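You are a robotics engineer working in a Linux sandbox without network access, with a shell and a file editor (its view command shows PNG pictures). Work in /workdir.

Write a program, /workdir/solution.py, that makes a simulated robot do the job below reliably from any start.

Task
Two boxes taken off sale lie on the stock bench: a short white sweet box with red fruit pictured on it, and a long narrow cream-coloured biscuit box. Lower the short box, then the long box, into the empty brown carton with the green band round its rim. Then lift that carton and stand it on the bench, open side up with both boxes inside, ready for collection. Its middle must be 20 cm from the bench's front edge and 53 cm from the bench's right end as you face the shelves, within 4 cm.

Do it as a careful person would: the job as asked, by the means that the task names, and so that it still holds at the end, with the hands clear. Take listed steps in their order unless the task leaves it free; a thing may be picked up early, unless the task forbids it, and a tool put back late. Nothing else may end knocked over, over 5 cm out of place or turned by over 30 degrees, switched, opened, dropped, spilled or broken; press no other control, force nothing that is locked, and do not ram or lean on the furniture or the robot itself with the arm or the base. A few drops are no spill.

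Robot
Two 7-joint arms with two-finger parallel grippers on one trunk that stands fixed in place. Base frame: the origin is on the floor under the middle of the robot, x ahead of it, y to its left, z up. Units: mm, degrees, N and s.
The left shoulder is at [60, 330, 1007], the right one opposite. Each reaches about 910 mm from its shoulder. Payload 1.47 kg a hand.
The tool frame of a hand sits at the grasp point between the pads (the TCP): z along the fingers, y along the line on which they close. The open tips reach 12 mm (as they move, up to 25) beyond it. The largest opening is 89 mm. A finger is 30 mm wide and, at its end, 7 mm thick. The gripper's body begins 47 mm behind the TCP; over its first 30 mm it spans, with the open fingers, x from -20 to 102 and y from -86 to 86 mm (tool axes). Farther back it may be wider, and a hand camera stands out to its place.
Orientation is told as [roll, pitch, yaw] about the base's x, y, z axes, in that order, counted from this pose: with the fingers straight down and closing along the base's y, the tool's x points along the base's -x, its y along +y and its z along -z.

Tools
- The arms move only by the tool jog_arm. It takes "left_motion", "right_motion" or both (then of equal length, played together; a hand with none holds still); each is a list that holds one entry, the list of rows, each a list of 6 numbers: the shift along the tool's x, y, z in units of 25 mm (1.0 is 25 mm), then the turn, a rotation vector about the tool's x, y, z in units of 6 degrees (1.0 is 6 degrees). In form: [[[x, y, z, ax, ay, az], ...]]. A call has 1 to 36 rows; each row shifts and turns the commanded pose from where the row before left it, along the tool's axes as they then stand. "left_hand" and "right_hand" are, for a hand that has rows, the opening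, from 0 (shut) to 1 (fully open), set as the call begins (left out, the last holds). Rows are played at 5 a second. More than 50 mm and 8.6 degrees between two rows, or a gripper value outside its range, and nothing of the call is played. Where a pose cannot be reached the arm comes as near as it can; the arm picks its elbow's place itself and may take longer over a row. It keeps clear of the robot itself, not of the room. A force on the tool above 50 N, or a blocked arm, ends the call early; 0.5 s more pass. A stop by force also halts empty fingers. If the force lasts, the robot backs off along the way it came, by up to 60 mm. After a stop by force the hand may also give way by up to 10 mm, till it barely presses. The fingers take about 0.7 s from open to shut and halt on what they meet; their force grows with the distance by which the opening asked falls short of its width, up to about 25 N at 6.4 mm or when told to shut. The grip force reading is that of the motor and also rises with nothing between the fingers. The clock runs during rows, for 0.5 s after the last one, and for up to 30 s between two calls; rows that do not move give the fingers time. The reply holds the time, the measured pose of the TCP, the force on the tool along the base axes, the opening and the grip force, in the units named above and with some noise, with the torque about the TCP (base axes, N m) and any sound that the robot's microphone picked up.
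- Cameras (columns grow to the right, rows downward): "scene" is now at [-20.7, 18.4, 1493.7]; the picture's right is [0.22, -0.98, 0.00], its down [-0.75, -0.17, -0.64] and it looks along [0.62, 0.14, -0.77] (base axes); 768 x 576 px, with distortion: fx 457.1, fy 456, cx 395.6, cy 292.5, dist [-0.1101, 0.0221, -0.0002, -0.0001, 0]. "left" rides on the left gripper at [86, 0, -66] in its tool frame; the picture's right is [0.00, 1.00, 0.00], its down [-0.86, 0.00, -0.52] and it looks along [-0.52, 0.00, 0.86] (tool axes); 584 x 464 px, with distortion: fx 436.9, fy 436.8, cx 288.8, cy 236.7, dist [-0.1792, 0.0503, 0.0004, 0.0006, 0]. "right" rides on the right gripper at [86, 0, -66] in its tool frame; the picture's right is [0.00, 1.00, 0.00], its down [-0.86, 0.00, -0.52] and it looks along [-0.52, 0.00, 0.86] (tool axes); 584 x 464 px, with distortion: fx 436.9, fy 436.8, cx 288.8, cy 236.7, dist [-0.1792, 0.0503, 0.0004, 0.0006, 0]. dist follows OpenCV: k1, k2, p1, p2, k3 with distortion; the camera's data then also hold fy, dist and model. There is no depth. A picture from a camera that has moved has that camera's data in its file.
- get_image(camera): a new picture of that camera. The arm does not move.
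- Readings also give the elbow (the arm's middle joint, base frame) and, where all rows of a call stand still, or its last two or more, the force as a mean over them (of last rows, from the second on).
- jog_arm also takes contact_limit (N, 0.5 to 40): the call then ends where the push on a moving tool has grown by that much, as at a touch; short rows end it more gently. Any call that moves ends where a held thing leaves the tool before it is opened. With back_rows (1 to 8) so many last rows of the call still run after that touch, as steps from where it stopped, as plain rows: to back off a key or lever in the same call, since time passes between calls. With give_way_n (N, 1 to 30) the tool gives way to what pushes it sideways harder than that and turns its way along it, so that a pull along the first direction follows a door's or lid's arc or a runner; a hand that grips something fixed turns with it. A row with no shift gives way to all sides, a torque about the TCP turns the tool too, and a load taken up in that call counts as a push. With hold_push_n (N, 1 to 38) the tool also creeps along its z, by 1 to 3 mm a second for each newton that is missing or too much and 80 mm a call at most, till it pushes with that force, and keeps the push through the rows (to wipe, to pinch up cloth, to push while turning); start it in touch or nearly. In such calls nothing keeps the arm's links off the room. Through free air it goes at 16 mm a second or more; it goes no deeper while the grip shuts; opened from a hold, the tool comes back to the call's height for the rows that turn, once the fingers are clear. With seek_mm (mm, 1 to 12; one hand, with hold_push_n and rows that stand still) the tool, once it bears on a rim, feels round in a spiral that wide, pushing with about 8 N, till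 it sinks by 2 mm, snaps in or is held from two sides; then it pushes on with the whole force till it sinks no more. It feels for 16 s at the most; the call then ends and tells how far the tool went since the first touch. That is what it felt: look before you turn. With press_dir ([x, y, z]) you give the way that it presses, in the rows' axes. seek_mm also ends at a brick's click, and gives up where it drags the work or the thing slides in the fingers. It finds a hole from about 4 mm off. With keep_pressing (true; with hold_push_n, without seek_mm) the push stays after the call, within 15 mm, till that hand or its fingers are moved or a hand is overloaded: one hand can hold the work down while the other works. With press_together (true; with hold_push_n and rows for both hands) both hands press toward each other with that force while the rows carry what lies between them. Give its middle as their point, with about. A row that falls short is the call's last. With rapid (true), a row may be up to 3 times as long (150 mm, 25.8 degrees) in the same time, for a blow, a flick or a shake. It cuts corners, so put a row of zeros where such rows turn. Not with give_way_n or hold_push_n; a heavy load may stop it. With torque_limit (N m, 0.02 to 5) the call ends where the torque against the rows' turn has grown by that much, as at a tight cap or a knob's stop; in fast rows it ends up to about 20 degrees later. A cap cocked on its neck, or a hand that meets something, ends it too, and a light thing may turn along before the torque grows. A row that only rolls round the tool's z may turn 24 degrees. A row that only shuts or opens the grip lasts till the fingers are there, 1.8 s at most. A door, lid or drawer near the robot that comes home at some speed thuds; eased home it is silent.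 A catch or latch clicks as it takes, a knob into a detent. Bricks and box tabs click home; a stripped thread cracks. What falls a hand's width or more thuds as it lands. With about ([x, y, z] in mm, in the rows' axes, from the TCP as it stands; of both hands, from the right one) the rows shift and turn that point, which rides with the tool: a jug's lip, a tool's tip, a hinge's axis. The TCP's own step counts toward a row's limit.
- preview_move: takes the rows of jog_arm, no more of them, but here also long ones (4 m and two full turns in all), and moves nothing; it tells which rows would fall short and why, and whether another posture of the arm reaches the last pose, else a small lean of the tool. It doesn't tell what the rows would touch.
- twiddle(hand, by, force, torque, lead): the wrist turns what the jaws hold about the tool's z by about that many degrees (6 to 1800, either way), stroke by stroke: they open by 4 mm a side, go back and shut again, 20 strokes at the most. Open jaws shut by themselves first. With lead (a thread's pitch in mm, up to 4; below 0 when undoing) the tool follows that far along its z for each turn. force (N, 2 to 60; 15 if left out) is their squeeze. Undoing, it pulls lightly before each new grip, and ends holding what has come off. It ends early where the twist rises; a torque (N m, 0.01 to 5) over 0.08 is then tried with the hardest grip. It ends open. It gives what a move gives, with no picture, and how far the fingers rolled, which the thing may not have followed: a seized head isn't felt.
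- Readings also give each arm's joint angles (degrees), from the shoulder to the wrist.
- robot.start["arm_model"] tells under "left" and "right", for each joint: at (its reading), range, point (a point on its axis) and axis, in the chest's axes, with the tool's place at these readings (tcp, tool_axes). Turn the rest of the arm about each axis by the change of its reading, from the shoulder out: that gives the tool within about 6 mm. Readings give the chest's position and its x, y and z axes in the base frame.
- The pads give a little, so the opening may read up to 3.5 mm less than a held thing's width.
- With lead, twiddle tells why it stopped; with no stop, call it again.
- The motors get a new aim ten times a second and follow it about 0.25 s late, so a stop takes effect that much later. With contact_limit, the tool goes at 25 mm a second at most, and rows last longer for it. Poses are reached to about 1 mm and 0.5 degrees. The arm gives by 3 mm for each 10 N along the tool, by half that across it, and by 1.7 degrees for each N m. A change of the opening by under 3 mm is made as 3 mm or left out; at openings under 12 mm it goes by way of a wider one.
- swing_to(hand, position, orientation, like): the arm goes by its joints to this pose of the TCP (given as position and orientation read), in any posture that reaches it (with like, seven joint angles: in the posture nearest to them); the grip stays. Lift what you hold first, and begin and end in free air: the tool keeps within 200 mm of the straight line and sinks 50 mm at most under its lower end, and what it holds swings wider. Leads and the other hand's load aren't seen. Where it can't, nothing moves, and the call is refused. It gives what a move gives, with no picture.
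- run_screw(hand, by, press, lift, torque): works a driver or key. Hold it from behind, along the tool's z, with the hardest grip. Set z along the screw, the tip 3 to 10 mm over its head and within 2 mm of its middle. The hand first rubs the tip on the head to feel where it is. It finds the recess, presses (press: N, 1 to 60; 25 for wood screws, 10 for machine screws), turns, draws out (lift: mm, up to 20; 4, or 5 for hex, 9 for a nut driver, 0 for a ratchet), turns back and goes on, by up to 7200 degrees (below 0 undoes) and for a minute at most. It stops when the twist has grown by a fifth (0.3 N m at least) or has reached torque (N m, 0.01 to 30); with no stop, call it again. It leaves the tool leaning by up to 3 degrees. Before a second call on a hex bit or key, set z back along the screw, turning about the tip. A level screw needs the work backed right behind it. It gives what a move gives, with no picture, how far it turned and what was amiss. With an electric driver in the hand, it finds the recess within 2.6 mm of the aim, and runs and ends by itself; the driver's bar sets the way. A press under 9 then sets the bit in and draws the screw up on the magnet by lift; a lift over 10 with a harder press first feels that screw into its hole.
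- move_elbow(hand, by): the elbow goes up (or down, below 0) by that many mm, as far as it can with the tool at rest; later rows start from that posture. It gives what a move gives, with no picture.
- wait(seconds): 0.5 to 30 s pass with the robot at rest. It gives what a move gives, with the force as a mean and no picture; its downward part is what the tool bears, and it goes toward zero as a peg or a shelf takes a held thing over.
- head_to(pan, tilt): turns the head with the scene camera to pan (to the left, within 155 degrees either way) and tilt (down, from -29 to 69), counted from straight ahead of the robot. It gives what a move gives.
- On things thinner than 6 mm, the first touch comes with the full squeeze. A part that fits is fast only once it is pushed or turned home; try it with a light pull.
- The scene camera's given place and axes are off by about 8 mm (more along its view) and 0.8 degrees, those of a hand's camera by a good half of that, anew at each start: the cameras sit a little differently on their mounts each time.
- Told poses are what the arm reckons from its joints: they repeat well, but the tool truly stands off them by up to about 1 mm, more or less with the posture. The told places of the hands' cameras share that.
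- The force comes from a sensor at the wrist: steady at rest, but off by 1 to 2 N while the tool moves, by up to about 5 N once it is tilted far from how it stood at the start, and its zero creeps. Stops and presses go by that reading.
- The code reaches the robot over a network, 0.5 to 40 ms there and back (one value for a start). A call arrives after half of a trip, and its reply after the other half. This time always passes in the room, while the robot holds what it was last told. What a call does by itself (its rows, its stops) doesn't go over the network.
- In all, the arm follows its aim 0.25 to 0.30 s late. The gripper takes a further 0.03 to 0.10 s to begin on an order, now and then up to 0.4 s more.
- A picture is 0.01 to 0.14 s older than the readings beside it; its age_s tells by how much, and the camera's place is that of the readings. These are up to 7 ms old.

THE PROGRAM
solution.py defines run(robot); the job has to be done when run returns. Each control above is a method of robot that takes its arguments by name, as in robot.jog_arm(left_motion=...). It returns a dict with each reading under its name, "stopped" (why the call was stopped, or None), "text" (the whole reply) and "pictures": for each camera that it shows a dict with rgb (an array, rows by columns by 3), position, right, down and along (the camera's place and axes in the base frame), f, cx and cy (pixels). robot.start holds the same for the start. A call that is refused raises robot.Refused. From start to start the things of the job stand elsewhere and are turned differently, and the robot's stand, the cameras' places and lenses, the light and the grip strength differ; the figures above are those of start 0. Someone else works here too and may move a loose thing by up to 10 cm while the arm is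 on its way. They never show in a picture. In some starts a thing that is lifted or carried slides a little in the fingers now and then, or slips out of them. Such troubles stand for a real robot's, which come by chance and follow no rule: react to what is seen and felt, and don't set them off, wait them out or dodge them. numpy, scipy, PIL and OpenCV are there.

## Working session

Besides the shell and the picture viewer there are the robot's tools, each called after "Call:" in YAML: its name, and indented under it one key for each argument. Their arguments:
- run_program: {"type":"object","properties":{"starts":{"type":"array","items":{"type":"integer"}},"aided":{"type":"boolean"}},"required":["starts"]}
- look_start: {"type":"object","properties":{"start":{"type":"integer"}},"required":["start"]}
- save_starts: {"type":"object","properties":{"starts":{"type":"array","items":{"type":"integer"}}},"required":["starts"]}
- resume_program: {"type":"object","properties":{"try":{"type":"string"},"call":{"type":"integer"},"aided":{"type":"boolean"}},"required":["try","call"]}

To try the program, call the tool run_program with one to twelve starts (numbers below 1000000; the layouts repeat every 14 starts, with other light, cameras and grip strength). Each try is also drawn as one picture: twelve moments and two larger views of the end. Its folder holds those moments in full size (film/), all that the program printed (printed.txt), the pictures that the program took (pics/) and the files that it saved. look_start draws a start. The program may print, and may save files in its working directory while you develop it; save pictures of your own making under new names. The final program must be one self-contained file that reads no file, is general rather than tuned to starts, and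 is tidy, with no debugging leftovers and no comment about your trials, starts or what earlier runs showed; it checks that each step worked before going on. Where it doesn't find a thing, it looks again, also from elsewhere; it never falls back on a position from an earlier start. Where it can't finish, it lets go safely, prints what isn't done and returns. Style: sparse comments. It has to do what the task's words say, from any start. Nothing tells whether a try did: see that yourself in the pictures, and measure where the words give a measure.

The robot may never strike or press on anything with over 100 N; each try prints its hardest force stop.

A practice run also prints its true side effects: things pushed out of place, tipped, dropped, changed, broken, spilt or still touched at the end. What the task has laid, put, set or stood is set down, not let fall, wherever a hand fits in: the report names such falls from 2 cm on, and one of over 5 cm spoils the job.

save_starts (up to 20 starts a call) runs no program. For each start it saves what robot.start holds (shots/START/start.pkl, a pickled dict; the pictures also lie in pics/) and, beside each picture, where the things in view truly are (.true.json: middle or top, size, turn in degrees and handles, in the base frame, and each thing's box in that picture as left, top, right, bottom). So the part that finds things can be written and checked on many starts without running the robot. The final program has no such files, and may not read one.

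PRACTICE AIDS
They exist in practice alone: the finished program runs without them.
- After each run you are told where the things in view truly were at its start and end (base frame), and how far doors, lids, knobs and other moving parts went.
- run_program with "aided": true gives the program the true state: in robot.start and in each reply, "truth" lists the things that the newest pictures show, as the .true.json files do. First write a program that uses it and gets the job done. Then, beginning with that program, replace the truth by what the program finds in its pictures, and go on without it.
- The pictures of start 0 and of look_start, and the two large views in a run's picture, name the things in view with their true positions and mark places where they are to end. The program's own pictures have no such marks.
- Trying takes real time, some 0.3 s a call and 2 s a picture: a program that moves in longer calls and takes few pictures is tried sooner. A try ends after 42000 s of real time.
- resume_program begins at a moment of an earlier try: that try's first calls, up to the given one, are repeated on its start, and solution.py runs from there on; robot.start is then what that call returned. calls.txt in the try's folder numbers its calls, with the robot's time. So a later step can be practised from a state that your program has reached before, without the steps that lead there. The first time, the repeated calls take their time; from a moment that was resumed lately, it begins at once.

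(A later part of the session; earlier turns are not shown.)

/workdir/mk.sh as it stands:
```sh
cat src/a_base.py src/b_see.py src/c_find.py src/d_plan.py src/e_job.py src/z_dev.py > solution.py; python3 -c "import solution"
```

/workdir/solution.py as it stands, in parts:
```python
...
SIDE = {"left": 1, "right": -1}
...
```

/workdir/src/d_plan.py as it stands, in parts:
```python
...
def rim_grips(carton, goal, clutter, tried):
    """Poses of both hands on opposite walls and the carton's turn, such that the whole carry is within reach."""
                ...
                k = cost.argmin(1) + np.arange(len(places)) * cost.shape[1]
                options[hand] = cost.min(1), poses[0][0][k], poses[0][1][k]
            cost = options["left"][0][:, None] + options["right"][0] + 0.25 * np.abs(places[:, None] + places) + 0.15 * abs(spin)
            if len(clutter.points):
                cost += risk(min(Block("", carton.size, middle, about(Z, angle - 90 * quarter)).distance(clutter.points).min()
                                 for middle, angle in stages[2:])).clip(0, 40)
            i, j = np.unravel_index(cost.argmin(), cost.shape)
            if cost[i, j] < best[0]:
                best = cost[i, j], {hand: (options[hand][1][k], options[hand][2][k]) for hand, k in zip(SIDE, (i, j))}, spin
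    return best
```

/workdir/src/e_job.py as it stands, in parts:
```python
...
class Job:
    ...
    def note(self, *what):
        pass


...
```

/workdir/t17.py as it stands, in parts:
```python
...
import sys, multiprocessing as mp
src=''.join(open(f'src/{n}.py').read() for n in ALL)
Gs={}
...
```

```bash
cd /workdir && sed -n 270,520p src/e_job.py; cat src/z_dev.py
```

```text
        box, carton = self.things[name], self.things[CARTON]
        middles, yaws = spots_in(carton, box.size, 12.0, self.inside())
        company = self.company_risk(name, box.size, middles, yaws)
        lowering = {hand: (placement_table(hand, box.size, middles, yaws, carton) + company).min(1) for hand in SIDE}
        regrip = min(table.min() for table in lowering.values()) + REGRIP_RISK
        plans = []
        for hand in SIDE:
            cost, grips = pick_options(hand, box, self.obstacles(name), self.tried)
            total = cost + np.minimum(lowering[hand], regrip + 10.0) + 20.0 * (hand != self.near_hand(box.p))
            k = total.argmin()
            plans.append((total[k], hand, grips[k], lowering[hand][k]))
            self.note("plan", hand, cost[k], lowering[hand][k], regrip, [a[k] for a in grid(PITCHES, SHIFTS)], grips[k][2])
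        total, hand, grip, planned = min(plans, key=lambda plan: plan[0])
        if not np.isfinite(total):
            raise GiveUp(f"the {name} is out of reach")
        self.next_hand = hand if lowering[hand].min() < regrip - 10.0 else other(hand)
        return hand, grip, planned + REGRIP_RISK if planned < regrip + 10.0 else regrip

    def pick(self, name, hand, p, R, opening, held):
        ps, Rs = column(hand, p, R, held.world(box_corners(held.size)), np.linspace(1, 0, 16))
        self.tried.append((p, R))
        self.settle(hand)
        self.move({hand: (ps[0] + 30 * Z, Rs[0])}, **{hand + "_hand": float(opening / FULL_OPEN)})
        self.settle(hand)
        self.travel({hand: (ps[:12], Rs[:12])}, contact_limit=5.0)
        views = self.views(hand, "scene")
        self.confirm(name, views, 9.0)
        self.travel({hand: (ps[12:], Rs[12:])}, contact_limit=3.0)
        self.set_fingers({hand: held.size[1] - SQUEEZE})
        if self.grip_force(hand) < 3.0:
            self.set_fingers({hand: held.size[1] - SQUEEZE - 3.0})
        if self.grip_force(hand) < 1.2:
            raise Mishap(f"the fingers missed the {name}")
        view = self.views(hand)[0]
        self.note("grasped", 0, 0, [view])
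        if self.regrips[name] < 2 and not same_print(views[0], view, held.fixed_to(p, R)):
            self.regrips[name] += 1
            raise Mishap(f"the {name} is not gripped at its middle")
        self.holding[hand], self.first_hold = held, (view, held)
        self.taken_from[name] = self.things.pop(name).p
        self.rise(hand)

    def check_hold(self, hand):
        """Firms a grip that has grown slack, and sees how the box sits in the fingers now."""
        first, held = self.first_hold
        if self.grip_force(hand) < 3.0 and self.width(hand) > held.size[1] - SQUEEZE - 2.0:
            self.set_fingers({hand: held.size[1] - SQUEEZE - 4.0})
        if self.grip_force(hand) < 0.6:
            del self.holding[hand]
            raise Mishap(f"the {held.name} slipped out of the fingers")
        view = self.views(hand)[0]
        box, likeness = fit_held(first, view, held)
        self.note("held", held, box, box.fixed_to(*view.tool), likeness, [view])
        if likeness > 0.3:
            self.holding[hand] = box

    def put_down(self, hand, p, R):
        """Lowers the box toward the tool pose p, R till it bears on something; tells how far above its place it stays."""
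        held = self.holding[hand]
        level = held.fixed_to(p, R).p[2]
        ps, Rs = column(hand, p, R, self.load(hand), np.linspace(1, -0.04, 16))
        self.tried.append((p, R))
        if not self.follow({hand: (ps[:12], Rs[:12])}, contact_limit=4.0):
            self.follow({hand: (ps[12:], Rs[12:])}, contact_limit=2.5)
        gap = self.pose(hand)[0][2] - p[2]
        if 8 < gap < 80:
            self.check_hold(hand)
            box = self.holding[hand].fixed_to(*self.pose(hand))
            gap = box.p[2] - level
            if gap > 5 and box.world(box_corners(box.size))[:, 2].min() < level - box.size[2] / 2 + 8:
                here = self.pose(hand)
                self.follow({hand: line(hand, here, (here[0] - gap * Z, here[1]), step=8.0)}, contact_limit=3.0)
                gap -= here[0][2] - self.pose(hand)[0][2]
        self.note("down", gap, self.pose(hand)[0] - p)
        return gap

    def release(self, hand):
        """Lets go of the box and takes the hand up; tells where the box lies."""
        box = self.holding.pop(hand).fixed_to(*self.pose(hand))
        self.set_fingers({hand: box.size[1] + RELEASE_PLAY})
        self.rise(hand)
        return box

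    def set_aside(self, hand):
        """Lays the held box back on the bench."""
        name = self.holding[hand].name
        self.rise(hand)
        for _ in range(2):
            self.check_hold(hand)
            self.find(CARTON, self.views("scene", other(hand)), self.things[CARTON].p)
            p, R = spare_spot(hand, self.next_hand, self.holding[hand], self.taken_from[name],
                              self.obstacles(name), self.things[BENCH], self.tried)
            self.cross(hand, p, R)
        if self.put_down(hand, p, R) > 30:
            raise Mishap(f"the {name} did not go down on the bench")
        box = self.release(hand)
        self.things[name] = Block(name, box.size, np.r_[box.p[:2], BENCH_Z + box.size[2] / 2], about(Z, box.yaw))

    def best_spot(self, hand):
        """The least risk of lowering the held box into the carton, and the tool pose that has it."""
        held, carton = self.holding[hand], self.things[CARTON]
        middles, yaws = spots_in(carton, held.size, 6.0, self.inside())
        p, R = tool_poses(middles, yaws, (held.p, held.R))
        here = self.pose(hand)
        cost = lowering_risk(hand, held.size, (held.p, held.R), middles, yaws, carton)
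        cost += self.company_risk(held.name, held.size, middles, yaws)
        detour = 0.04 * np.abs(split_axes(hand, p, R)[1] - split_axes(hand, *here)[1]) + 0.02 * norm((p - here[0])[:, :2])
        k = (cost + detour + repeat_risk(self.tried, p, R)).argmin()
        self.note("spot", cost[k], carton.local(middles[k]), wrap(yaws[k] - carton.yaw))
        return cost[k], p[k], R[k]

    def lower(self, name, hand, limit):
        """Carries the held box over the carton, looks again, and sets it down inside."""
        for attempt in range(6):
            self.check_hold(hand)
            if attempt:
                self.refind(CARTON, self.views(hand, "scene", other(hand)))
            cost, p, R = self.best_spot(hand)
            if cost > (limit if self.regrips[name] < 2 else 2000):
                self.regrips[name] += 1
                raise Mishap(f"the {name} needs a better grip")
            close = attempt > 0 and norm((p - self.pose(hand)[0])[:2]) < 30
            try:
                self.cross(hand, p, R)
            except Mishap:
                self.tried.append((p, R))
                raise
            if close:
                if self.put_down(hand, p, R) < 18:
                    return self.release(hand)
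                self.rise(hand)
        raise Mishap(f"the {name} did not go down into the carton")

    def pack(self, name):
        near = self.near_hand(self.things[name].p)
        self.inspect(name, near)
        hand, grip, limit = self.plan_pick(name)
        if hand != near:
            self.park(near)
        self.pick(name, hand, *grip)
        box = self.lower(name, hand, limit)
        if not self.look_in(name, hand, box):
            raise Mishap(f"the {name} is not to be seen in the carton")

    # ---- carton

    def goal(self):
        bench = self.things[BENCH]
        return bench.world([GOAL_FROM_FRONT - bench.size[0] / 2, GOAL_FROM_RIGHT - bench.size[1] / 2, 0])

    def take_rim(self, grips):
        self.tried += grips.values()
        self.move({hand: (p + 90 * Z, R) for hand, (p, R) in grips.items()}, **{h + "_hand": RIM_OPENING / FULL_OPEN for h in SIDE})
        self.confirm(CARTON, self.views("left", "right", "scene"), 15.0)
        self.move(grips, contact_limit=4.0)
        self.confirm(CARTON, self.views("scene"), 20.0)
        self.set_fingers({hand: 0.0 for hand in SIDE})
        if min(map(self.width, SIDE)) < 4:
            raise Mishap("the fingers missed the carton's rim")
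        self.on_rim = {hand: self.pose(hand)[0][2] for hand in SIDE}

    def set_carton_down(self):
        """Lowers the carton till it bears on the bench, then each side that may still hang, and lets go."""
        for hands, limit in ((SIDE, 6.0), (["left"], 8.0), (["right"], 8.0)):
            poses = {hand: self.pose(hand) for hand in hands if self.width(hand) > 4}
            paths = {hand: line(hand, (p, R), (np.r_[p[:2], self.on_rim[hand] - 5], R), count=6)
                     for hand, (p, R) in poses.items() if p[2] > self.on_rim[hand] + 3}
            if paths:
                self.follow(paths, contact_limit=limit)
        self.note("down", [self.pose(hand)[0][2] - self.on_rim[hand] for hand in SIDE])
        self.on_rim = {}
        self.set_fingers({hand: RIM_OPENING for hand in SIDE})

    def carry(self):
        """Lifts the carton by two opposite walls and stands it at the goal, or as far that way as one grip reaches."""
        carton = self.things[CARTON]
        for share in (1.0, 0.6, 0.3):
            shift = share * (self.goal() - carton.p) * [1, 1, 0]
            cost, grips, spin = rim_grips(carton, carton.p + shift, self.clutter, self.tried)
            if grips:
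                break
        else:
            raise GiveUp("the carton is out of reach")
        self.note("rim", cost, spin, grips)
        self.take_rim(grips)
        start = {hand: self.pose(hand) for hand in SIDE}
        rising = LIFT * np.array([0.06, 0.2, 0.4, 0.62, 0.82, 0.95, 1])
        onward = (1 - np.cos(np.linspace(0, np.pi, int(norm(shift) / 14 + abs(spin) / 4) + 5)[1:])) / 2
        for shares, heights in ((0 * rising, rising), (onward, LIFT + 0 * onward)):
            spun, middles = about(Z, spin * shares), carton.p + np.outer(shares, shift) + np.outer(heights, Z)
            self.travel({hand: (middles + spun @ (p - carton.p), spun @ R) for hand, (p, R) in start.items()})
            if min(map(self.width, SIDE)) < 4:
                raise Mishap("the carton slipped out of the fingers")
        self.set_carton_down()
        self.things[CARTON] = Block(CARTON, carton.size, carton.p + shift, about(Z, spin) @ carton.R)
        self.lifted = True
        self.rise(*SIDE)
        self.park(*SIDE)

    def deliver(self):
        for _ in range(5):
            self.refind(CARTON, self.views("left", "right", "scene"))
            if self.lifted and norm((self.things[CARTON].p - self.goal())[:2]) < 18:
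                return
            self.carry()
        raise GiveUp("the carton does not come to stand at its place")

    # ---- the whole

    def work(self):
        for attempt in range(12):
            try:
                if attempt:
                    self.clear_hands()
                self.survey()
                for name in (SHORT, LONG):
                    if name not in self.packed:
                        self.pack(name)
                return self.deliver()
            except (Mishap, self.robot.Refused) as trouble:
                print("Looking again:", trouble)
                self.note("mishap", str(trouble))
        raise GiveUp("too much went wrong")

    def let_go(self):
        for _ in range(3):
            try:
                return self.clear_hands()
            except (Mishap, self.robot.Refused) as trouble:
                print("While letting go:", trouble)

    def note(self, *what):
        pass


def run(robot):
    job = Job(robot)
    try:
        job.work()
        print("Done: both boxes lie in the carton, and it stands ready for collection.")
    except Exception as reason:
        job.let_go()
        left = [f"the {name} is not in the carton" for name in (SHORT, LONG) if name not in job.packed]
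        print(f"Not done ({reason}):", "; ".join(left + ["the carton does not stand at its place"]))

import pickle, time
np.set_printoptions(precision=1, suppress=True, linewidth=200)
_N={'haw sweet box':SHORT,'cream biscuit box':LONG,'green-banded carton':CARTON}
_LOG=[];_T={};_F=[None]
def say(*a): print(*a,file=_F[0],flush=True)
class Spy:
    def __init__(s,r): s.r=r; s.start=r.start; s.Refused=r.Refused; s.n=0; s.t=0
    def __getattr__(s,k):
        def f(**kw):
            out=getattr(s.r,k)(**kw); s.n+=1; s.t=out.get('time_s',s.t)
            for x in out.get('truth') or []:
                if x['name'] in _N: _T[_N[x['name']]]=x
            if k in('jog_arm','swing_to','move_elbow'):
                hs=[h for h in SIDE if h+'_motion' in kw or kw.get('hand')==h]
                say('    #%d t%.1f'%(s.n,s.t),*['%s %s %s w%.1f g%.1f F%s q%s'%(h[0],out[h+'_position'],out[h+'_orientation'],out[h+'_width'],out[h+'_gripper_force'],out[h+'_wrist_force'],[round(a) for a in out[h+'_joint angles']]) for h in hs],k*(k!='jog_arm'),(out['stopped'] or '')[:72],*[l for l in out['text'].split('\n') if 'sound' in l or 'hear' in l or 'short' in l or 'thud' in l])
            return out
        return f
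def _pack(x):
    if isinstance(x,View):
        if not hasattr(x,'png'): x.png=cv2.imencode('.png',x.rgb)[1]
        return ('View',x.camera,dict(rgb=x.png,position=x.told_p,right=x.told_R[:,0],down=x.told_R[:,1],along=x.told_R[:,2],f=x.focal[0],fy=x.focal[1],cx=x.centre[0],cy=x.centre[1],dist=x.dist),x.mount.copy(),x.hands)
    if isinstance(x,Block): return ('Block',x.name,x.size,x.p,x.R)
    if isinstance(x,(list,tuple)): return [_pack(y) for y in x]
    return x
def _err(b):
    t=_T.get(b.name)
    if t is None: return ''
    return 'err %s %.1f tilt %s'%(b.p-t['centre'],wrap(b.yaw-t.get('yaw',np.nan)-(0 if b.name==LONG else 90),180),t.get('tilt'))
def _note(self,*w):
    _LOG.append((self.robot.n,_pack(w),dict(_T),{k:_pack(v) for k,v in self.things.items()}))
    if w[0]=='find': say('find',w[1],'q%.2f'%w[3],*([] if w[2] is None else [w[2].p,'%.1f'%w[2].yaw,_err(w[2])]),'views',len(w[4]))
    elif w[0]=='held': say('held',w[1].p,'->',w[2].p,turn_of(w[2].R@w[1].R.T),'q%.2f'%w[4],_err(w[3]))
    elif w[0]=='inside': say('inside',w[1],*([None] if w[2] is None else [w[2].size,w[2].p,'%.1f'%w[2].yaw,_err(w[2])]))
    elif w[0]=='clutter': say('clutter',len(w[1]))
    elif w[0]=='rim': say('rim',w[1],w[2],w[3] and {h:(p,round(float(np.degrees(np.arccos(min(1,-R[2,2])))))) for h,(p,R) in w[3].items()})
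    else: say(*[('%.1f'%x if isinstance(x,float) else x) for x in w if not(isinstance(x,list) and x and isinstance(x[0],View))])
Job.note=_note
_run=run
def run(robot):
    _F[0]=open('trace.txt','w'); t=time.process_time()
    try: _run(Spy(robot))
    finally:
        say('cpu',time.process_time()-t); pickle.dump(_LOG,open('log.pkl','wb'))
```

```bash
cd /workdir && mkdir -p bak/src_v5 && cp src/*.py bak/src_v5/ && cat > mkfinal.py <<'EOF'
import re
text = "".join(open(f"src/{n}.py").read() for n in ("a_base", "b_see", "c_find", "d_plan", "e_job"))
text = re.sub(r"\n    def note\(self, \*what\):\n        pass\n", "", text)
text = "".join(l for l in text.splitlines(True) if not l.lstrip().startswith("self.note("))
text = re.sub(r"\n+(# -{20,} )", r"\n\n\n\1", text)
open("solution.py", "w").write(text)
EOF
python3 - <<'EOF'
import re
p='/workdir/src/e_job.py'; t=open(p).read()
t=t.replace("            cost, grips, spin = rim_grips(carton, carton.p + shift, self.clutter, self.tried)\n","            grips, spin = rim_grips(carton, carton.p + shift, self.clutter, self.tried)\n")
t=t.replace('self.note("rim", cost, spin, grips)','self.note("rim", 0.0, spin, grips)')
open(p,'w').write(t)
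p='/workdir/src/d_plan.py'; t=open(p).read()
old="""for hand, k in zip(SIDE, (i, j))}, spin
    return best
"""
assert old in t
t=t.replace(old,"""for hand, k in zip(SIDE, (i, j))}, spin
    return best[1:]
""")
open(p,'w').write(t)
EOF
python3 mkfinal.py && python3 -c "import solution" && wc solution.py && grep -n "note\|open(\|pickle\|truth" solution.py; python3 -m pyflakes solution.py 2>&1 | head; awk 'length>130' solution.py | wc -l; tail -40 solution.py
```

```text
 1324  8409 66162 solution.py
978:        """Looks for a thing on the whole bench or round a place; tells how sure it is, and notes where it stands."""
1051:        """Looks into the carton from above, and notes the box as packed if it lies there."""
python3.13: No module named pyflakes
7
        for _ in range(5):
            self.refind(CARTON, self.views("left", "right", "scene"))
            if self.lifted and norm((self.things[CARTON].p - self.goal())[:2]) < 18:
                return
            self.carry()
        raise GiveUp("the carton does not come to stand at its place")

    # ---- the whole

    def work(self):
        for attempt in range(12):
            try:
                if attempt:
                    self.clear_hands()
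                self.survey()
                for name in (SHORT, LONG):
                    if name not in self.packed:
                        self.pack(name)
                return self.deliver()
            except (Mishap, self.robot.Refused) as trouble:
                print("Looking again:", trouble)
        raise GiveUp("too much went wrong")

    def let_go(self):
        for _ in range(3):
            try:
                return self.clear_hands()
            except (Mishap, self.robot.Refused) as trouble:
                print("While letting go:", trouble)


def run(robot):
    job = Job(robot)
    try:
        job.work()
        print("Done: both boxes lie in the carton, and it stands ready for collection.")
    except Exception as reason:
        job.let_go()
        left = [f"the {name} is not in the carton" for name in (SHORT, LONG) if name not in job.packed]
        print(f"Not done ({reason}):", "; ".join(left + ["the carton does not stand at its place"]))
```

```bash
cd /workdir && python3 - <<'EOF'
import ast, collections
src=open('solution.py').read()
tree=ast.parse(src)
# unused locals
for fn in ast.walk(tree):
    if isinstance(fn,ast.FunctionDef):
        st=set();ld=set()
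        for n in ast.walk(fn):
            if isinstance(n,ast.Name):
                (st if isinstance(n.ctx,ast.Store) else ld).add(n.id)
        args={a.arg for a in fn.args.args}
        u=(st|args)-ld-{'_','self'}
        if u: print(fn.name,u)
# unused globals / methods
names=collections.Counter(n.id for n in ast.walk(tree) if isinstance(n,ast.Name) and isinstance(n.ctx,ast.Load))
attrs=collections.Counter(n.attr for n in ast.walk(tree) if isinstance(n,ast.Attribute) and isinstance(n.ctx,ast.Load))
for n in tree.body:
    if isinstance(n,(ast.FunctionDef,ast.ClassDef)) and not names[n.name]: print('unused',n.name)
    if isinstance(n,ast.Assign):
        for t in ast.walk(n.targets[0]):
            if isinstance(t,ast.Name) and not names[t.id]: print('unused const',t.id)
    if isinstance(n,ast.ClassDef):
        for m in n.body:
            if isinstance(m,ast.FunctionDef) and not attrs[m.name] and not m.name.startswith('__'): print('unused method',m.name)
for n in ast.walk(tree):
    if isinstance(n,ast.Attribute) and isinstance(n.ctx,ast.Store) and not attrs[n.attr]: print('unused attr',n.attr)
EOF
awk 'length>130{print NR": "length}' solution.py
```

```text
unused run
553: 133
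569: 136
581: 135
749: 132
974: 135
1041: 132
1239: 132
```

Call:
run_program:
  starts: [100,101,102,103,104,105,106,107,108,109,110,111]

```text
start 100: the program ran to its end; ended at 239 s after 124 calls; force stops 0; side effects: none; picture: runs/027_start100/film.png
truly, at the start (base frame, mm): haw sweet box middle [635.0, -315.0, 805.0], turned 23.0 degrees; green-banded carton middle [620.0, -5.0, 900.0], turned -89.0 degrees; cream biscuit box middle [721.0, 300.0, 803.0], turned -2.0 degrees
truly, at the end (base frame, mm): haw sweet box middle [605.0, -195.0, 810.0]; green-banded carton middle [660.0, -200.0, 900.0], turned -89.0 degrees; cream biscuit box middle [703.0, -198.0, 808.0]; stock bench top [817.0, -50.0, 780.0], turned -90.0 degrees
truly, parts that move: front flap of the carton of toast turns from -90 (shut) to 60 (open) degrees: 9 at the start, 9 to 9 on the way, 9 at the end; surface spray trigger turns from 0 (shut) to 20 (open) degrees: -0 at the start, -0 to -0 on the way, -0 at the end; left flap of the carton of toast turns from -90 (shut) to 60 (open) degrees: 5 at the start, 5 to 5 on the way, 5 at the end; right bench cupboard door turns from 0 (shut) to 108 (open) degrees: 0 at the start, 0 to 0 on the way, 0 at the end; left bench cupboard door turns from 0 (shut) to 108 (open) degrees: 0 at the start, 0 to 0 on the way, 0 at the end; print key slides from 0 (shut) to 4 (open) mm: -0 at the start, -0 to -0 on the way, -0 at the end; printer power switch slides from 0 (shut) to 14 (open) mm: 14 at the start, 14 to 14 on the way, 14 at the end; printer lid turns from 0 (shut) to 105 (open) degrees: -0 at the start, -0 to -0 on the way, -0 at the end
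Done: both boxes lie in the carton, and it stands ready for collection.

start 101: the program ran to its end; ended at 231 s after 121 calls; force stops 0; side effects: none; picture: runs/027_start101/film.png
truly, at the start (base frame, mm): haw sweet box middle [698.0, -406.0, 805.0], turned 79.0 degrees; green-banded carton middle [556.0, 91.0, 900.0], turned 93.0 degrees; cream biscuit box middle [571.0, 365.0, 803.0], turned -162.0 degrees
truly, at the end (base frame, mm): haw sweet box middle [663.0, -156.0, 810.0]; green-banded carton middle [610.0, -149.0, 900.0], turned 94.0 degrees; cream biscuit box middle [570.0, -152.0, 808.0]; stock bench top [767.0, 0.0, 780.0], turned -90.0 degrees; front flap of the carton of toast middle [799.0, -525.0, 1086.0], turned to 9.0 degrees (shut -90.0, open 60.0)
truly, parts that move: front flap of the carton of toast turns from -90 (shut) to 60 (open) degrees: 9 at the start, 9 to 9 on the way, 9 at the end; left flap of the carton of toast turns from -90 (shut) to 60 (open) degrees: 5 at the start, 5 to 5 on the way, 5 at the end; right flap of the carton of toast turns from -90 (shut) to 60 (open) degrees: 7 at the start, 7 to 7 on the way, 7 at the end; back flap of the carton of toast turns from -90 (shut) to 60 (open) degrees: 1 at the start, 1 to 1 on the way, 1 at the end; print key slides from 0 (shut) to 4 (open) mm: -0 at the start, -0 to -0 on the way, -0 at the end; top drawer slides from 0 (shut) to 475 (open) mm: 0 at the start, 0 to 0 on the way, 0 at the end; printer power switch slides from 0 (shut) to 14 (open) mm: 14 at the start, 14 to 14 on the way, 14 at the end; left bench cupboard door turns from 0 (shut) to 108 (open) degrees: 0 at the start, 0 to 0 on the way, 0 at the end
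Done: both boxes lie in the carton, and it stands ready for collection.

start 102: the program ran to its end; ended at 259 s after 130 calls; force stops 0; side effects: none; picture: runs/027_start102/film.png
truly, at the start (base frame, mm): haw sweet box middle [738.0, -215.0, 805.0], turned -127.0 degrees; green-banded carton middle [458.0, 29.0, 900.0], turned -3.0 degrees; cream biscuit box middle [405.0, 397.0, 803.0], turned -87.0 degrees
truly, at the end (base frame, mm): haw sweet box middle [581.0, -159.0, 810.0]; green-banded carton middle [561.0, -199.0, 900.0], turned -2.0 degrees; cream biscuit box middle [559.0, -246.0, 808.0]; stock bench top [717.0, -50.0, 780.0], turned -90.0 degrees; front flap of the carton of toast middle [749.0, -575.0, 1086.0], turned to 9.0 degrees (shut -90.0, open 60.0); surface spray trigger middle [648.0, 610.0, 1005.0], turned to -0.0 degrees (shut 0.0, open 20.0)
truly, parts that move: front flap of the carton of toast turns from -90 (shut) to 60 (open) degrees: 9 at the start, 9 to 9 on the way, 9 at the end; surface spray trigger turns from 0 (shut) to 20 (open) degrees: -0 at the start, -0 to -0 on the way, -0 at the end; left flap of the carton of toast turns from -90 (shut) to 60 (open) degrees: 5 at the start, 5 to 5 on the way, 5 at the end; print key slides from 0 (shut) to 4 (open) mm: -0 at the start, -0 to -0 on the way, -0 at the end; top drawer slides from 0 (shut) to 475 (open) mm: 0 at the start, 0 to 0 on the way, 0 at the end; left bench cupboard door turns from 0 (shut) to 108 (open) degrees: 0 at the start, 0 to 0 on the way, 0 at the end; printer power switch slides from 0 (shut) to 14 (open) mm: 14 at the start, 14 to 14 on the way, 14 at the end; printer lid turns from 0 (shut) to 105 (open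) degrees: -0 at the start, -0 to -0 on the way, -0 at the end
Done: both boxes lie in the carton, and it stands ready for collection.

start 103: the program ran to its end; ended at 234 s after 124 calls; force stops 0; side effects: none; picture: runs/027_start103/film.png
truly, at the start (base frame, mm): haw sweet box middle [756.0, -274.0, 805.0], turned -92.0 degrees; green-banded carton middle [562.0, -29.0, 900.0], turned 64.0 degrees; cream biscuit box middle [487.0, 327.0, 803.0], turned 35.0 degrees
truly, at the end (base frame, mm): haw sweet box middle [564.0, -233.0, 810.0]; green-banded carton middle [609.0, -252.0, 900.0], turned 64.0 degrees; cream biscuit box middle [647.0, -270.0, 808.0]; stock bench top [767.0, -100.0, 780.0], turned -90.0 degrees; surface spray trigger middle [698.0, 560.0, 1005.0], turned to -0.0 degrees (shut 0.0, open 20.0)
truly, parts that move: surface spray trigger turns from 0 (shut) to 20 (open) degrees: -0 at the start, -0 to -0 on the way, -0 at the end; front flap of the carton of toast turns from -90 (shut) to 60 (open) degrees: 9 at the start, 9 to 9 on the way, 9 at the end; left flap of the carton of toast turns from -90 (shut) to 60 (open) degrees: 5 at the start, 5 to 5 on the way, 5 at the end; print key slides from 0 (shut) to 4 (open) mm: -0 at the start, -0 to -0 on the way, -0 at the end; left bench cupboard door turns from 0 (shut) to 108 (open) degrees: 0 at the start, 0 to 0 on the way, 0 at the end; top drawer slides from 0 (shut) to 475 (open) mm: 0 at the start, 0 to 0 on the way, 0 at the end; printer power switch slides from 0 (shut) to 14 (open) mm: 14 at the start, 14 to 14 on the way, 14 at the end; printer lid turns from 0 (shut) to 105 (open) degrees: -0 at the start, -0 to -0 on the way, -0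 at the end
Done: both boxes lie in the carton, and it stands ready for collection.

start 104: the program ran to its end; ended at 237 s after 124 calls; force stops 0; side effects: none; picture: runs/027_start104/film.png
truly, at the start (base frame, mm): haw sweet box middle [752.0, -226.0, 805.0], turned -100.0 degrees; green-banded carton middle [628.0, 90.0, 900.0], turned 101.0 degrees; cream biscuit box middle [555.0, 411.0, 803.0], turned -118.0 degrees; stock bench top [767.0, 0.0, 780.0], turned -90.0 degrees
truly, at the end (base frame, mm): haw sweet box middle [559.0, -166.0, 810.0]; green-banded carton middle [610.0, -153.0, 900.0], turned 101.0 degrees; cream biscuit box middle [652.0, -145.0, 808.0]; stock bench top [767.0, 0.0, 780.0], turned -90.0 degrees; front flap of the carton of toast middle [799.0, -525.0, 1086.0], turned to 9.0 degrees (shut -90.0, open 60.0)
truly, parts that move: front flap of the carton of toast turns from -90 (shut) to 60 (open) degrees: 9 at the start, 9 to 9 on the way, 9 at the end; left flap of the carton of toast turns from -90 (shut) to 60 (open) degrees: 5 at the start, 5 to 5 on the way, 5 at the end; print key slides from 0 (shut) to 4 (open) mm: -0 at the start, -0 to -0 on the way, -0 at the end; top drawer slides from 0 (shut) to 475 (open) mm: 0 at the start, 0 to 0 on the way, 0 at the end; left bench cupboard door turns from 0 (shut) to 108 (open) degrees: 0 at the start, 0 to 0 on the way, 0 at the end; surface spray trigger turns from 0 (shut) to 20 (open) degrees: -0 at the start, -0 to -0 on the way, -0 at the end; printer power switch slides from 0 (shut) to 14 (open) mm: 14 at the start, 14 to 14 on the way, 14 at the end; printer lid turns from 0 (shut) to 105 (open) degrees: -0 at the start,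 -0 to -0 on the way, -0 at the end
Done: both boxes lie in the carton, and it stands ready for collection.

start 105: the program ran to its end; ended at 233 s after 123 calls; force stops 0; side effects: none; picture: runs/027_start105/film.png
truly, at the start (base frame, mm): haw sweet box middle [624.0, -404.0, 805.0], turned -23.0 degrees; green-banded carton middle [618.0, -14.0, 900.0], turned 90.0 degrees; cream biscuit box middle [644.0, 251.0, 803.0], turned 149.0 degrees; stock bench top [767.0, -50.0, 780.0], turned -90.0 degrees
truly, at the end (base frame, mm): haw sweet box middle [556.0, -208.0, 810.0]; green-banded carton middle [609.0, -202.0, 900.0], turned 91.0 degrees; cream biscuit box middle [647.0, -205.0, 808.0]; stock bench top [767.0, -50.0, 780.0], turned -90.0 degrees; surface spray trigger middle [698.0, 610.0, 1005.0], turned to -0.0 degrees (shut 0.0, open 20.0); front flap of the carton of toast middle [799.0, -575.0, 1086.0], turned to 9.0 degrees (shut -90.0, open 60.0)
truly, parts that move: front flap of the carton of toast turns from -90 (shut) to 60 (open) degrees: 9 at the start, 9 to 9 on the way, 9 at the end; surface spray trigger turns from 0 (shut) to 20 (open) degrees: -0 at the start, -0 to -0 on the way, -0 at the end; left flap of the carton of toast turns from -90 (shut) to 60 (open) degrees: 5 at the start, 5 to 5 on the way, 5 at the end; right bench cupboard door turns from 0 (shut) to 108 (open) degrees: 0 at the start, 0 to 0 on the way, 0 at the end; left bench cupboard door turns from 0 (shut) to 108 (open) degrees: 0 at the start, 0 to 0 on the way, 0 at the end; print key slides from 0 (shut) to 4 (open) mm: -0 at the start, -0 to -0 on the way, -0 at the end; printer power switch slides from 0 (shut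) to 14 (open) mm: 14 at the start, 14 to 14 on the way, 14 at the end; printer lid turns from 0 (shut) to 105 (open) degrees: -0 at the start, -0 to -0 on the way, -0 at the end
Done: both boxes lie in the carton, and it stands ready for collection.

start 106: the program ran to its end; ended at 228 s after 123 calls; force stops 0; side effects: none; picture: runs/027_start106/film.png
truly, at the start (base frame, mm): haw sweet box middle [505.0, -379.0, 805.0], turned 136.0 degrees; green-banded carton middle [550.0, -10.0, 900.0], turned 65.0 degrees; cream biscuit box middle [605.0, 269.0, 803.0], turned 1.0 degrees; stock bench top [717.0, 0.0, 780.0], turned -90.0 degrees
truly, at the end (base frame, mm): haw sweet box middle [512.0, -155.0, 810.0]; green-banded carton middle [560.0, -150.0, 900.0], turned 65.0 degrees; cream biscuit box middle [603.0, -172.0, 808.0]; stock bench top [717.0, 0.0, 780.0], turned -90.0 degrees; front flap of the carton of toast middle [749.0, -525.0, 1086.0], turned to 9.0 degrees (shut -90.0, open 60.0); surface spray trigger middle [648.0, 660.0, 1005.0], turned to -0.0 degrees (shut 0.0, open 20.0)
truly, parts that move: front flap of the carton of toast turns from -90 (shut) to 60 (open) degrees: 9 at the start, 9 to 9 on the way, 9 at the end; left flap of the carton of toast turns from -90 (shut) to 60 (open) degrees: 5 at the start, 5 to 5 on the way, 5 at the end; surface spray trigger turns from 0 (shut) to 20 (open) degrees: -0 at the start, -0 to -0 on the way, -0 at the end; right bench cupboard door turns from 0 (shut) to 108 (open) degrees: 0 at the start, 0 to 0 on the way, 0 at the end; left bench cupboard door turns from 0 (shut) to 108 (open) degrees: 0 at the start, 0 to 0 on the way, 0 at the end; print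 key slides from 0 (shut) to 4 (open) mm: -0 at the start, -0 to -0 on the way, -0 at the end; printer power switch slides from 0 (shut) to 14 (open) mm: 14 at the start, 14 to 14 on the way, 14 at the end; printer lid turns from 0 (shut) to 105 (open) degrees: -0 at the start, -0 to -0 on the way, -0 at the end
Done: both boxes lie in the carton, and it stands ready for collection.

start 107: the program ran to its end; ended at 240 s after 123 calls; force stops 0; side effects: none; picture: runs/027_start107/film.png
truly, at the start (base frame, mm): haw sweet box middle [517.0, -416.0, 805.0], turned 179.0 degrees; green-banded carton middle [589.0, -94.0, 900.0], turned 153.0 degrees; cream biscuit box middle [499.0, 211.0, 803.0], turned -158.0 degrees; stock bench top [768.0, -100.0, 780.0], turned -90.0 degrees
truly, at the end (base frame, mm): haw sweet box middle [619.0, -202.0, 810.0]; green-banded carton middle [610.0, -252.0, 900.0], turned 154.0 degrees; cream biscuit box middle [588.0, -296.0, 808.0]; stock bench top [768.0, -100.0, 780.0], turned -90.0 degrees; surface spray trigger middle [698.0, 560.0, 1005.0], turned to -0.0 degrees (shut 0.0, open 20.0)
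truly, parts that move: surface spray trigger turns from 0 (shut) to 20 (open) degrees: -0 at the start, -0 to -0 on the way, -0 at the end; front flap of the carton of toast turns from -90 (shut) to 60 (open) degrees: 9 at the start, 9 to 9 on the way, 9 at the end; left flap of the carton of toast turns from -90 (shut) to 60 (open) degrees: 5 at the start, 5 to 5 on the way, 5 at the end; right bench cupboard door turns from 0 (shut) to 108 (open) degrees: 0 at the start, 0 to 0 on the way, 0 at the end; print key slides from 0 (shut) to 4 (open) mm: -0 at the start, -0 to -0 on the way, -0 at the end; left bench cupboard door turns from 0 (shut) to 108 (open) degrees: 0 at the start, 0 to 0 on the way, 0 at the end; top drawer slides from 0 (shut) to 475 (open) mm: 0 at the start, 0 to 0 on the way, 0 at the end; printer power switch slides from 0 (shut) to 14 (open) mm: 14 at the start, 14 to 14 on the way, 14 at the end
Done: both boxes lie in the carton, and it stands ready for collection.

start 108: the program ran to its end; ended at 352 s after 182 calls; force stops 0; side effects: none; picture: runs/027_start108/film.png
truly, at the start (base frame, mm): haw sweet box middle [708.0, -330.0, 805.0], turned 102.0 degrees; green-banded carton middle [663.0, -132.0, 900.0], turned -91.0 degrees; cream biscuit box middle [504.0, 345.0, 803.0], turned 175.0 degrees; stock bench top [767.0, -50.0, 780.0], turned -90.0 degrees
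truly, at the end (base frame, mm): haw sweet box middle [548.0, -211.0, 810.0]; green-banded carton middle [609.0, -200.0, 900.0], turned -91.0 degrees; cream biscuit box middle [652.0, -200.0, 808.0]; stock bench top [767.0, -50.0, 780.0], turned -90.0 degrees; surface spray trigger middle [698.0, 610.0, 1005.0], turned to -0.0 degrees (shut 0.0, open 20.0); front flap of the carton of toast middle [799.0, -575.0, 1086.0], turned to 9.0 degrees (shut -90.0, open 60.0)
truly, parts that move: front flap of the carton of toast turns from -90 (shut) to 60 (open) degrees: 9 at the start, 9 to 9 on the way, 9 at the end; surface spray trigger turns from 0 (shut) to 20 (open) degrees: -0 at the start, -0 to -0 on the way, -0 at the end; left flap of the carton of toast turns from -90 (shut) to 60 (open) degrees: 5 at the start, 5 to 5 on the way, 5 at the end; right bench cupboard door turns from 0 (shut) to 108 (open) degrees: 0 at the start, 0 to 0 on the way, 0 at the end; left bench cupboard door turns from 0 (shut) to 108 (open) degrees: 0 at the start, 0 to 0 on the way, 0 at the end; print key slides from 0 (shut) to 4 (open) mm: -0 at the start, -0 to -0 on the way, -0 at the end; printer power switch slides from 0 (shut) to 14 (open) mm: 14 at the start, 14 to 14 on the way, 14 at the end; printer lid turns from 0 (shut) to 105 (open) degrees: -0 at the start, -0 to -0 on the way, -0 at the end
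Looking again: the biscuit box needs a better grip
Done: both boxes lie in the carton, and it stands ready for collection.

start 109: the program ran to its end; ended at 237 s after 124 calls; force stops 0; side effects: none; picture: runs/027_start109/film.png
truly, at the start (base frame, mm): haw sweet box middle [664.0, -370.0, 805.0], turned 10.0 degrees; green-banded carton middle [612.0, 1.0, 900.0], turned 103.0 degrees; cream biscuit box middle [775.0, 326.0, 803.0], turned 24.0 degrees
truly, at the end (base frame, mm): haw sweet box middle [608.0, -166.0, 810.0]; green-banded carton middle [659.0, -149.0, 900.0], turned 103.0 degrees; cream biscuit box middle [699.0, -139.0, 808.0]; stock bench top [818.0, 0.0, 780.0], turned -90.0 degrees
truly, parts that move: front flap of the carton of toast turns from -90 (shut) to 60 (open) degrees: 9 at the start, 9 to 9 on the way, 9 at the end; left flap of the carton of toast turns from -90 (shut) to 60 (open) degrees: 5 at the start, 5 to 5 on the way, 5 at the end; right bench cupboard door turns from 0 (shut) to 108 (open) degrees: 0 at the start, 0 to 0 on the way, 0 at the end; left bench cupboard door turns from 0 (shut) to 108 (open) degrees: 0 at the start, 0 to 0 on the way, 0 at the end; surface spray trigger turns from 0 (shut) to 20 (open) degrees: -0 at the start, -0 to -0 on the way, -0 at the end; print key slides from 0 (shut) to 4 (open) mm: -0 at the start, -0 to -0 on the way, -0 at the end; printer lid turns from 0 (shut) to 105 (open) degrees: -0 at the start, -0 to -0 on the way, -0 at the end; printer power switch slides from 0 (shut) to 14 (open) mm: 14 at the start, 14 to 14 on the way, 14 at the end
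Done: both boxes lie in the carton, and it stands ready for collection.

start 110: the program ran to its end; ended at 303 s after 160 calls; force stops 0; side effects: none; picture: runs/027_start110/film.png
truly, at the start (base frame, mm): haw sweet box middle [767.0, -236.0, 805.0], turned -83.0 degrees; green-banded carton middle [627.0, -10.0, 900.0], turned -12.0 degrees; cream biscuit box middle [507.0, 323.0, 803.0], turned -78.0 degrees; stock bench top [768.0, -50.0, 780.0], turned -90.0 degrees
truly, at the end (base frame, mm): haw sweet box middle [599.0, -245.0, 810.0]; green-banded carton middle [608.0, -199.0, 900.0], turned -12.0 degrees; cream biscuit box middle [616.0, -154.0, 808.0]; stock bench top [768.0, -50.0, 780.0], turned -90.0 degrees; surface spray trigger middle [698.0, 610.0, 1005.0], turned to -0.0 degrees (shut 0.0, open 20.0); front flap of the carton of toast middle [799.0, -575.0, 1086.0], turned to 9.0 degrees (shut -90.0, open 60.0)
truly, parts that move: front flap of the carton of toast turns from -90 (shut) to 60 (open) degrees: 9 at the start, 9 to 9 on the way, 9 at the end; surface spray trigger turns from 0 (shut) to 20 (open) degrees: -0 at the start, -0 to -0 on the way, -0 at the end; left flap of the carton of toast turns from -90 (shut) to 60 (open) degrees: 5 at the start, 5 to 5 on the way, 5 at the end; right bench cupboard door turns from 0 (shut) to 108 (open) degrees: 0 at the start, 0 to 0 on the way, 0 at the end; left bench cupboard door turns from 0 (shut) to 108 (open) degrees: 0 at the start, 0 to 0 on the way, 0 at the end; print key slides from 0 (shut) to 4 (open) mm: -0 at the start, -0 to -0 on the way, -0 at the end; printer power switch slides from 0 (shut) to 14 (open) mm: 14 at the start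, 14 to 14 on the way, 14 at the end; printer lid turns from 0 (shut) to 105 (open) degrees: -0 at the start, -0 to -0 on the way, -0 at the end
Looking again: the sweet box has been moved
Done: both boxes lie in the carton, and it stands ready for collection.

start 111: the program ran to its end; ended at 259 s after 127 calls; force stops 0; side effects: none; picture: runs/027_start111/film.png
truly, at the start (base frame, mm): haw sweet box middle [570.0, -454.0, 805.0], turned 13.0 degrees; green-banded carton middle [615.0, 29.0, 900.0], turned -174.0 degrees; cream biscuit box middle [525.0, 417.0, 803.0], turned 138.0 degrees; stock bench top [768.0, -50.0, 780.0], turned -90.0 degrees
truly, at the end (base frame, mm): haw sweet box middle [619.0, -154.0, 810.0]; green-banded carton middle [610.0, -198.0, 900.0], turned -174.0 degrees; cream biscuit box middle [617.0, -246.0, 808.0]; stock bench top [768.0, -50.0, 780.0], turned -90.0 degrees; surface spray trigger middle [698.0, 610.0, 1005.0], turned to -0.0 degrees (shut 0.0, open 20.0); front flap of the carton of toast middle [799.0, -575.0, 1086.0], turned to 9.0 degrees (shut -90.0, open 60.0)
truly, parts that move: front flap of the carton of toast turns from -90 (shut) to 60 (open) degrees: 9 at the start, 9 to 9 on the way, 9 at the end; surface spray trigger turns from 0 (shut) to 20 (open) degrees: -0 at the start, -0 to -0 on the way, -0 at the end; left flap of the carton of toast turns from -90 (shut) to 60 (open) degrees: 5 at the start, 5 to 5 on the way, 5 at the end; right bench cupboard door turns from 0 (shut) to 108 (open) degrees: 0 at the start, 0 to 0 on the way, 0 at the end; print key slides from 0 (shut) to 4 (open) mm: -0 at the start, -0 to -0 on the way, -0 at the end; top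 drawer slides from 0 (shut) to 475 (open) mm: 0 at the start, 0 to 0 on the way, 0 at the end; printer power switch slides from 0 (shut) to 14 (open) mm: 14 at the start, 14 to 14 on the way, 14 at the end; printer lid turns from 0 (shut) to 105 (open) degrees: -0 at the start, -0 to -0 on the way, -0 at the end
Done: both boxes lie in the carton, and it stands ready for collection.
```

View /workdir/runs/027_start110/film.png

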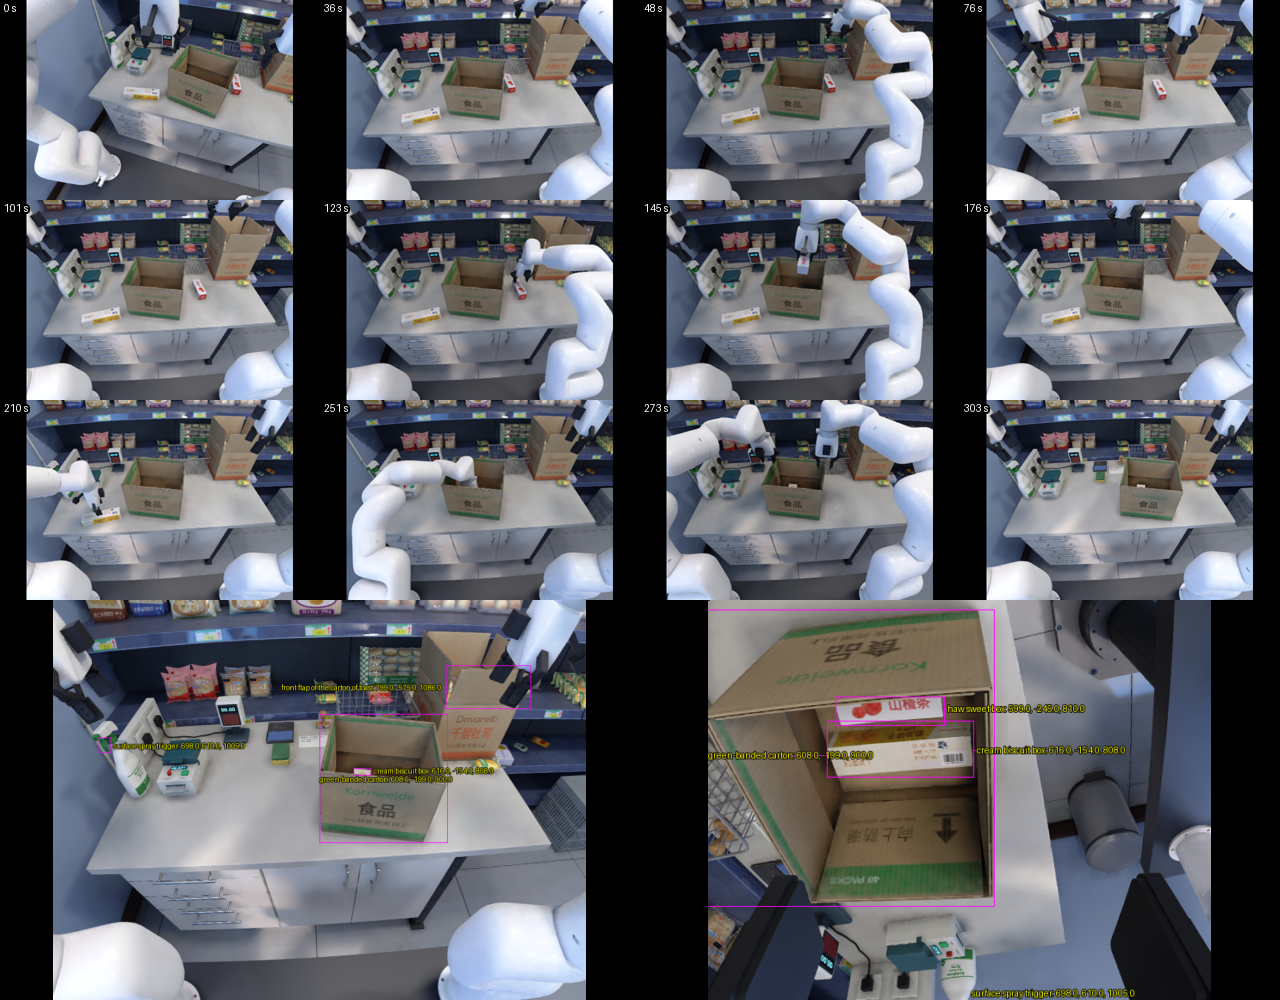

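View /workdir/runs/027_start108/film.png

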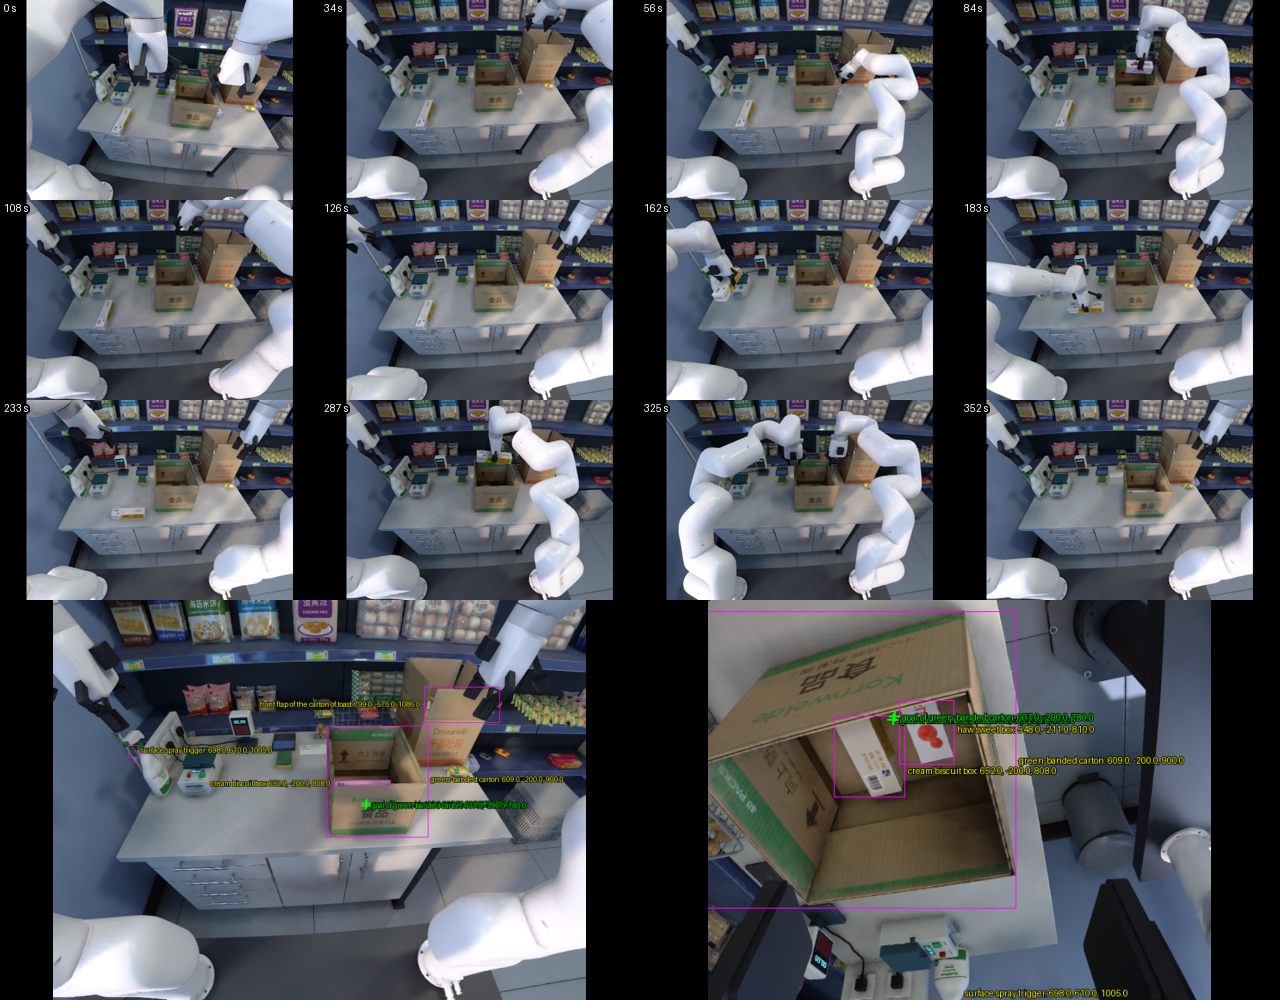

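```bash
cd /workdir && md5sum solution.py && wc -l solution.py && ls runs | tail -14 && ls runs/027_start110 && for d in runs/027_*; do echo $d $(cat $d/printed.txt | tr '\n' '|'); done
```

```text
dd928e79a56bc10b5ad914a93e3df2ef  solution.py
1324 solution.py
026_start54
026_start55
027_start100
027_start101
027_start102
027_start103
027_start104
027_start105
027_start106
027_start107
027_start108
027_start109
027_start110
027_start111
calls.txt
film
film.png
pics
printed.txt
solution.py
runs/027_start100 Done: both boxes lie in the carton, and it stands ready for collection.|
runs/027_start101 Done: both boxes lie in the carton, and it stands ready for collection.|
runs/027_start102 Done: both boxes lie in the carton, and it stands ready for collection.|
runs/027_start103 Done: both boxes lie in the carton, and it stands ready for collection.|
runs/027_start104 Done: both boxes lie in the carton, and it stands ready for collection.|
runs/027_start105 Done: both boxes lie in the carton, and it stands ready for collection.|
runs/027_start106 Done: both boxes lie in the carton, and it stands ready for collection.|
runs/027_start107 Done: both boxes lie in the carton, and it stands ready for collection.|
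runs/027_start108 Looking again: the biscuit box needs a better grip|Done: both boxes lie in the carton, and it stands ready for collection.|
runs/027_start109 Done: both boxes lie in the carton, and it stands ready for collection.|
runs/027_start110 Looking again: the sweet box has been moved|Done: both boxes lie in the carton, and it stands ready for collection.|
runs/027_start111 Done: both boxes lie in the carton, and it stands ready for collection.|
```

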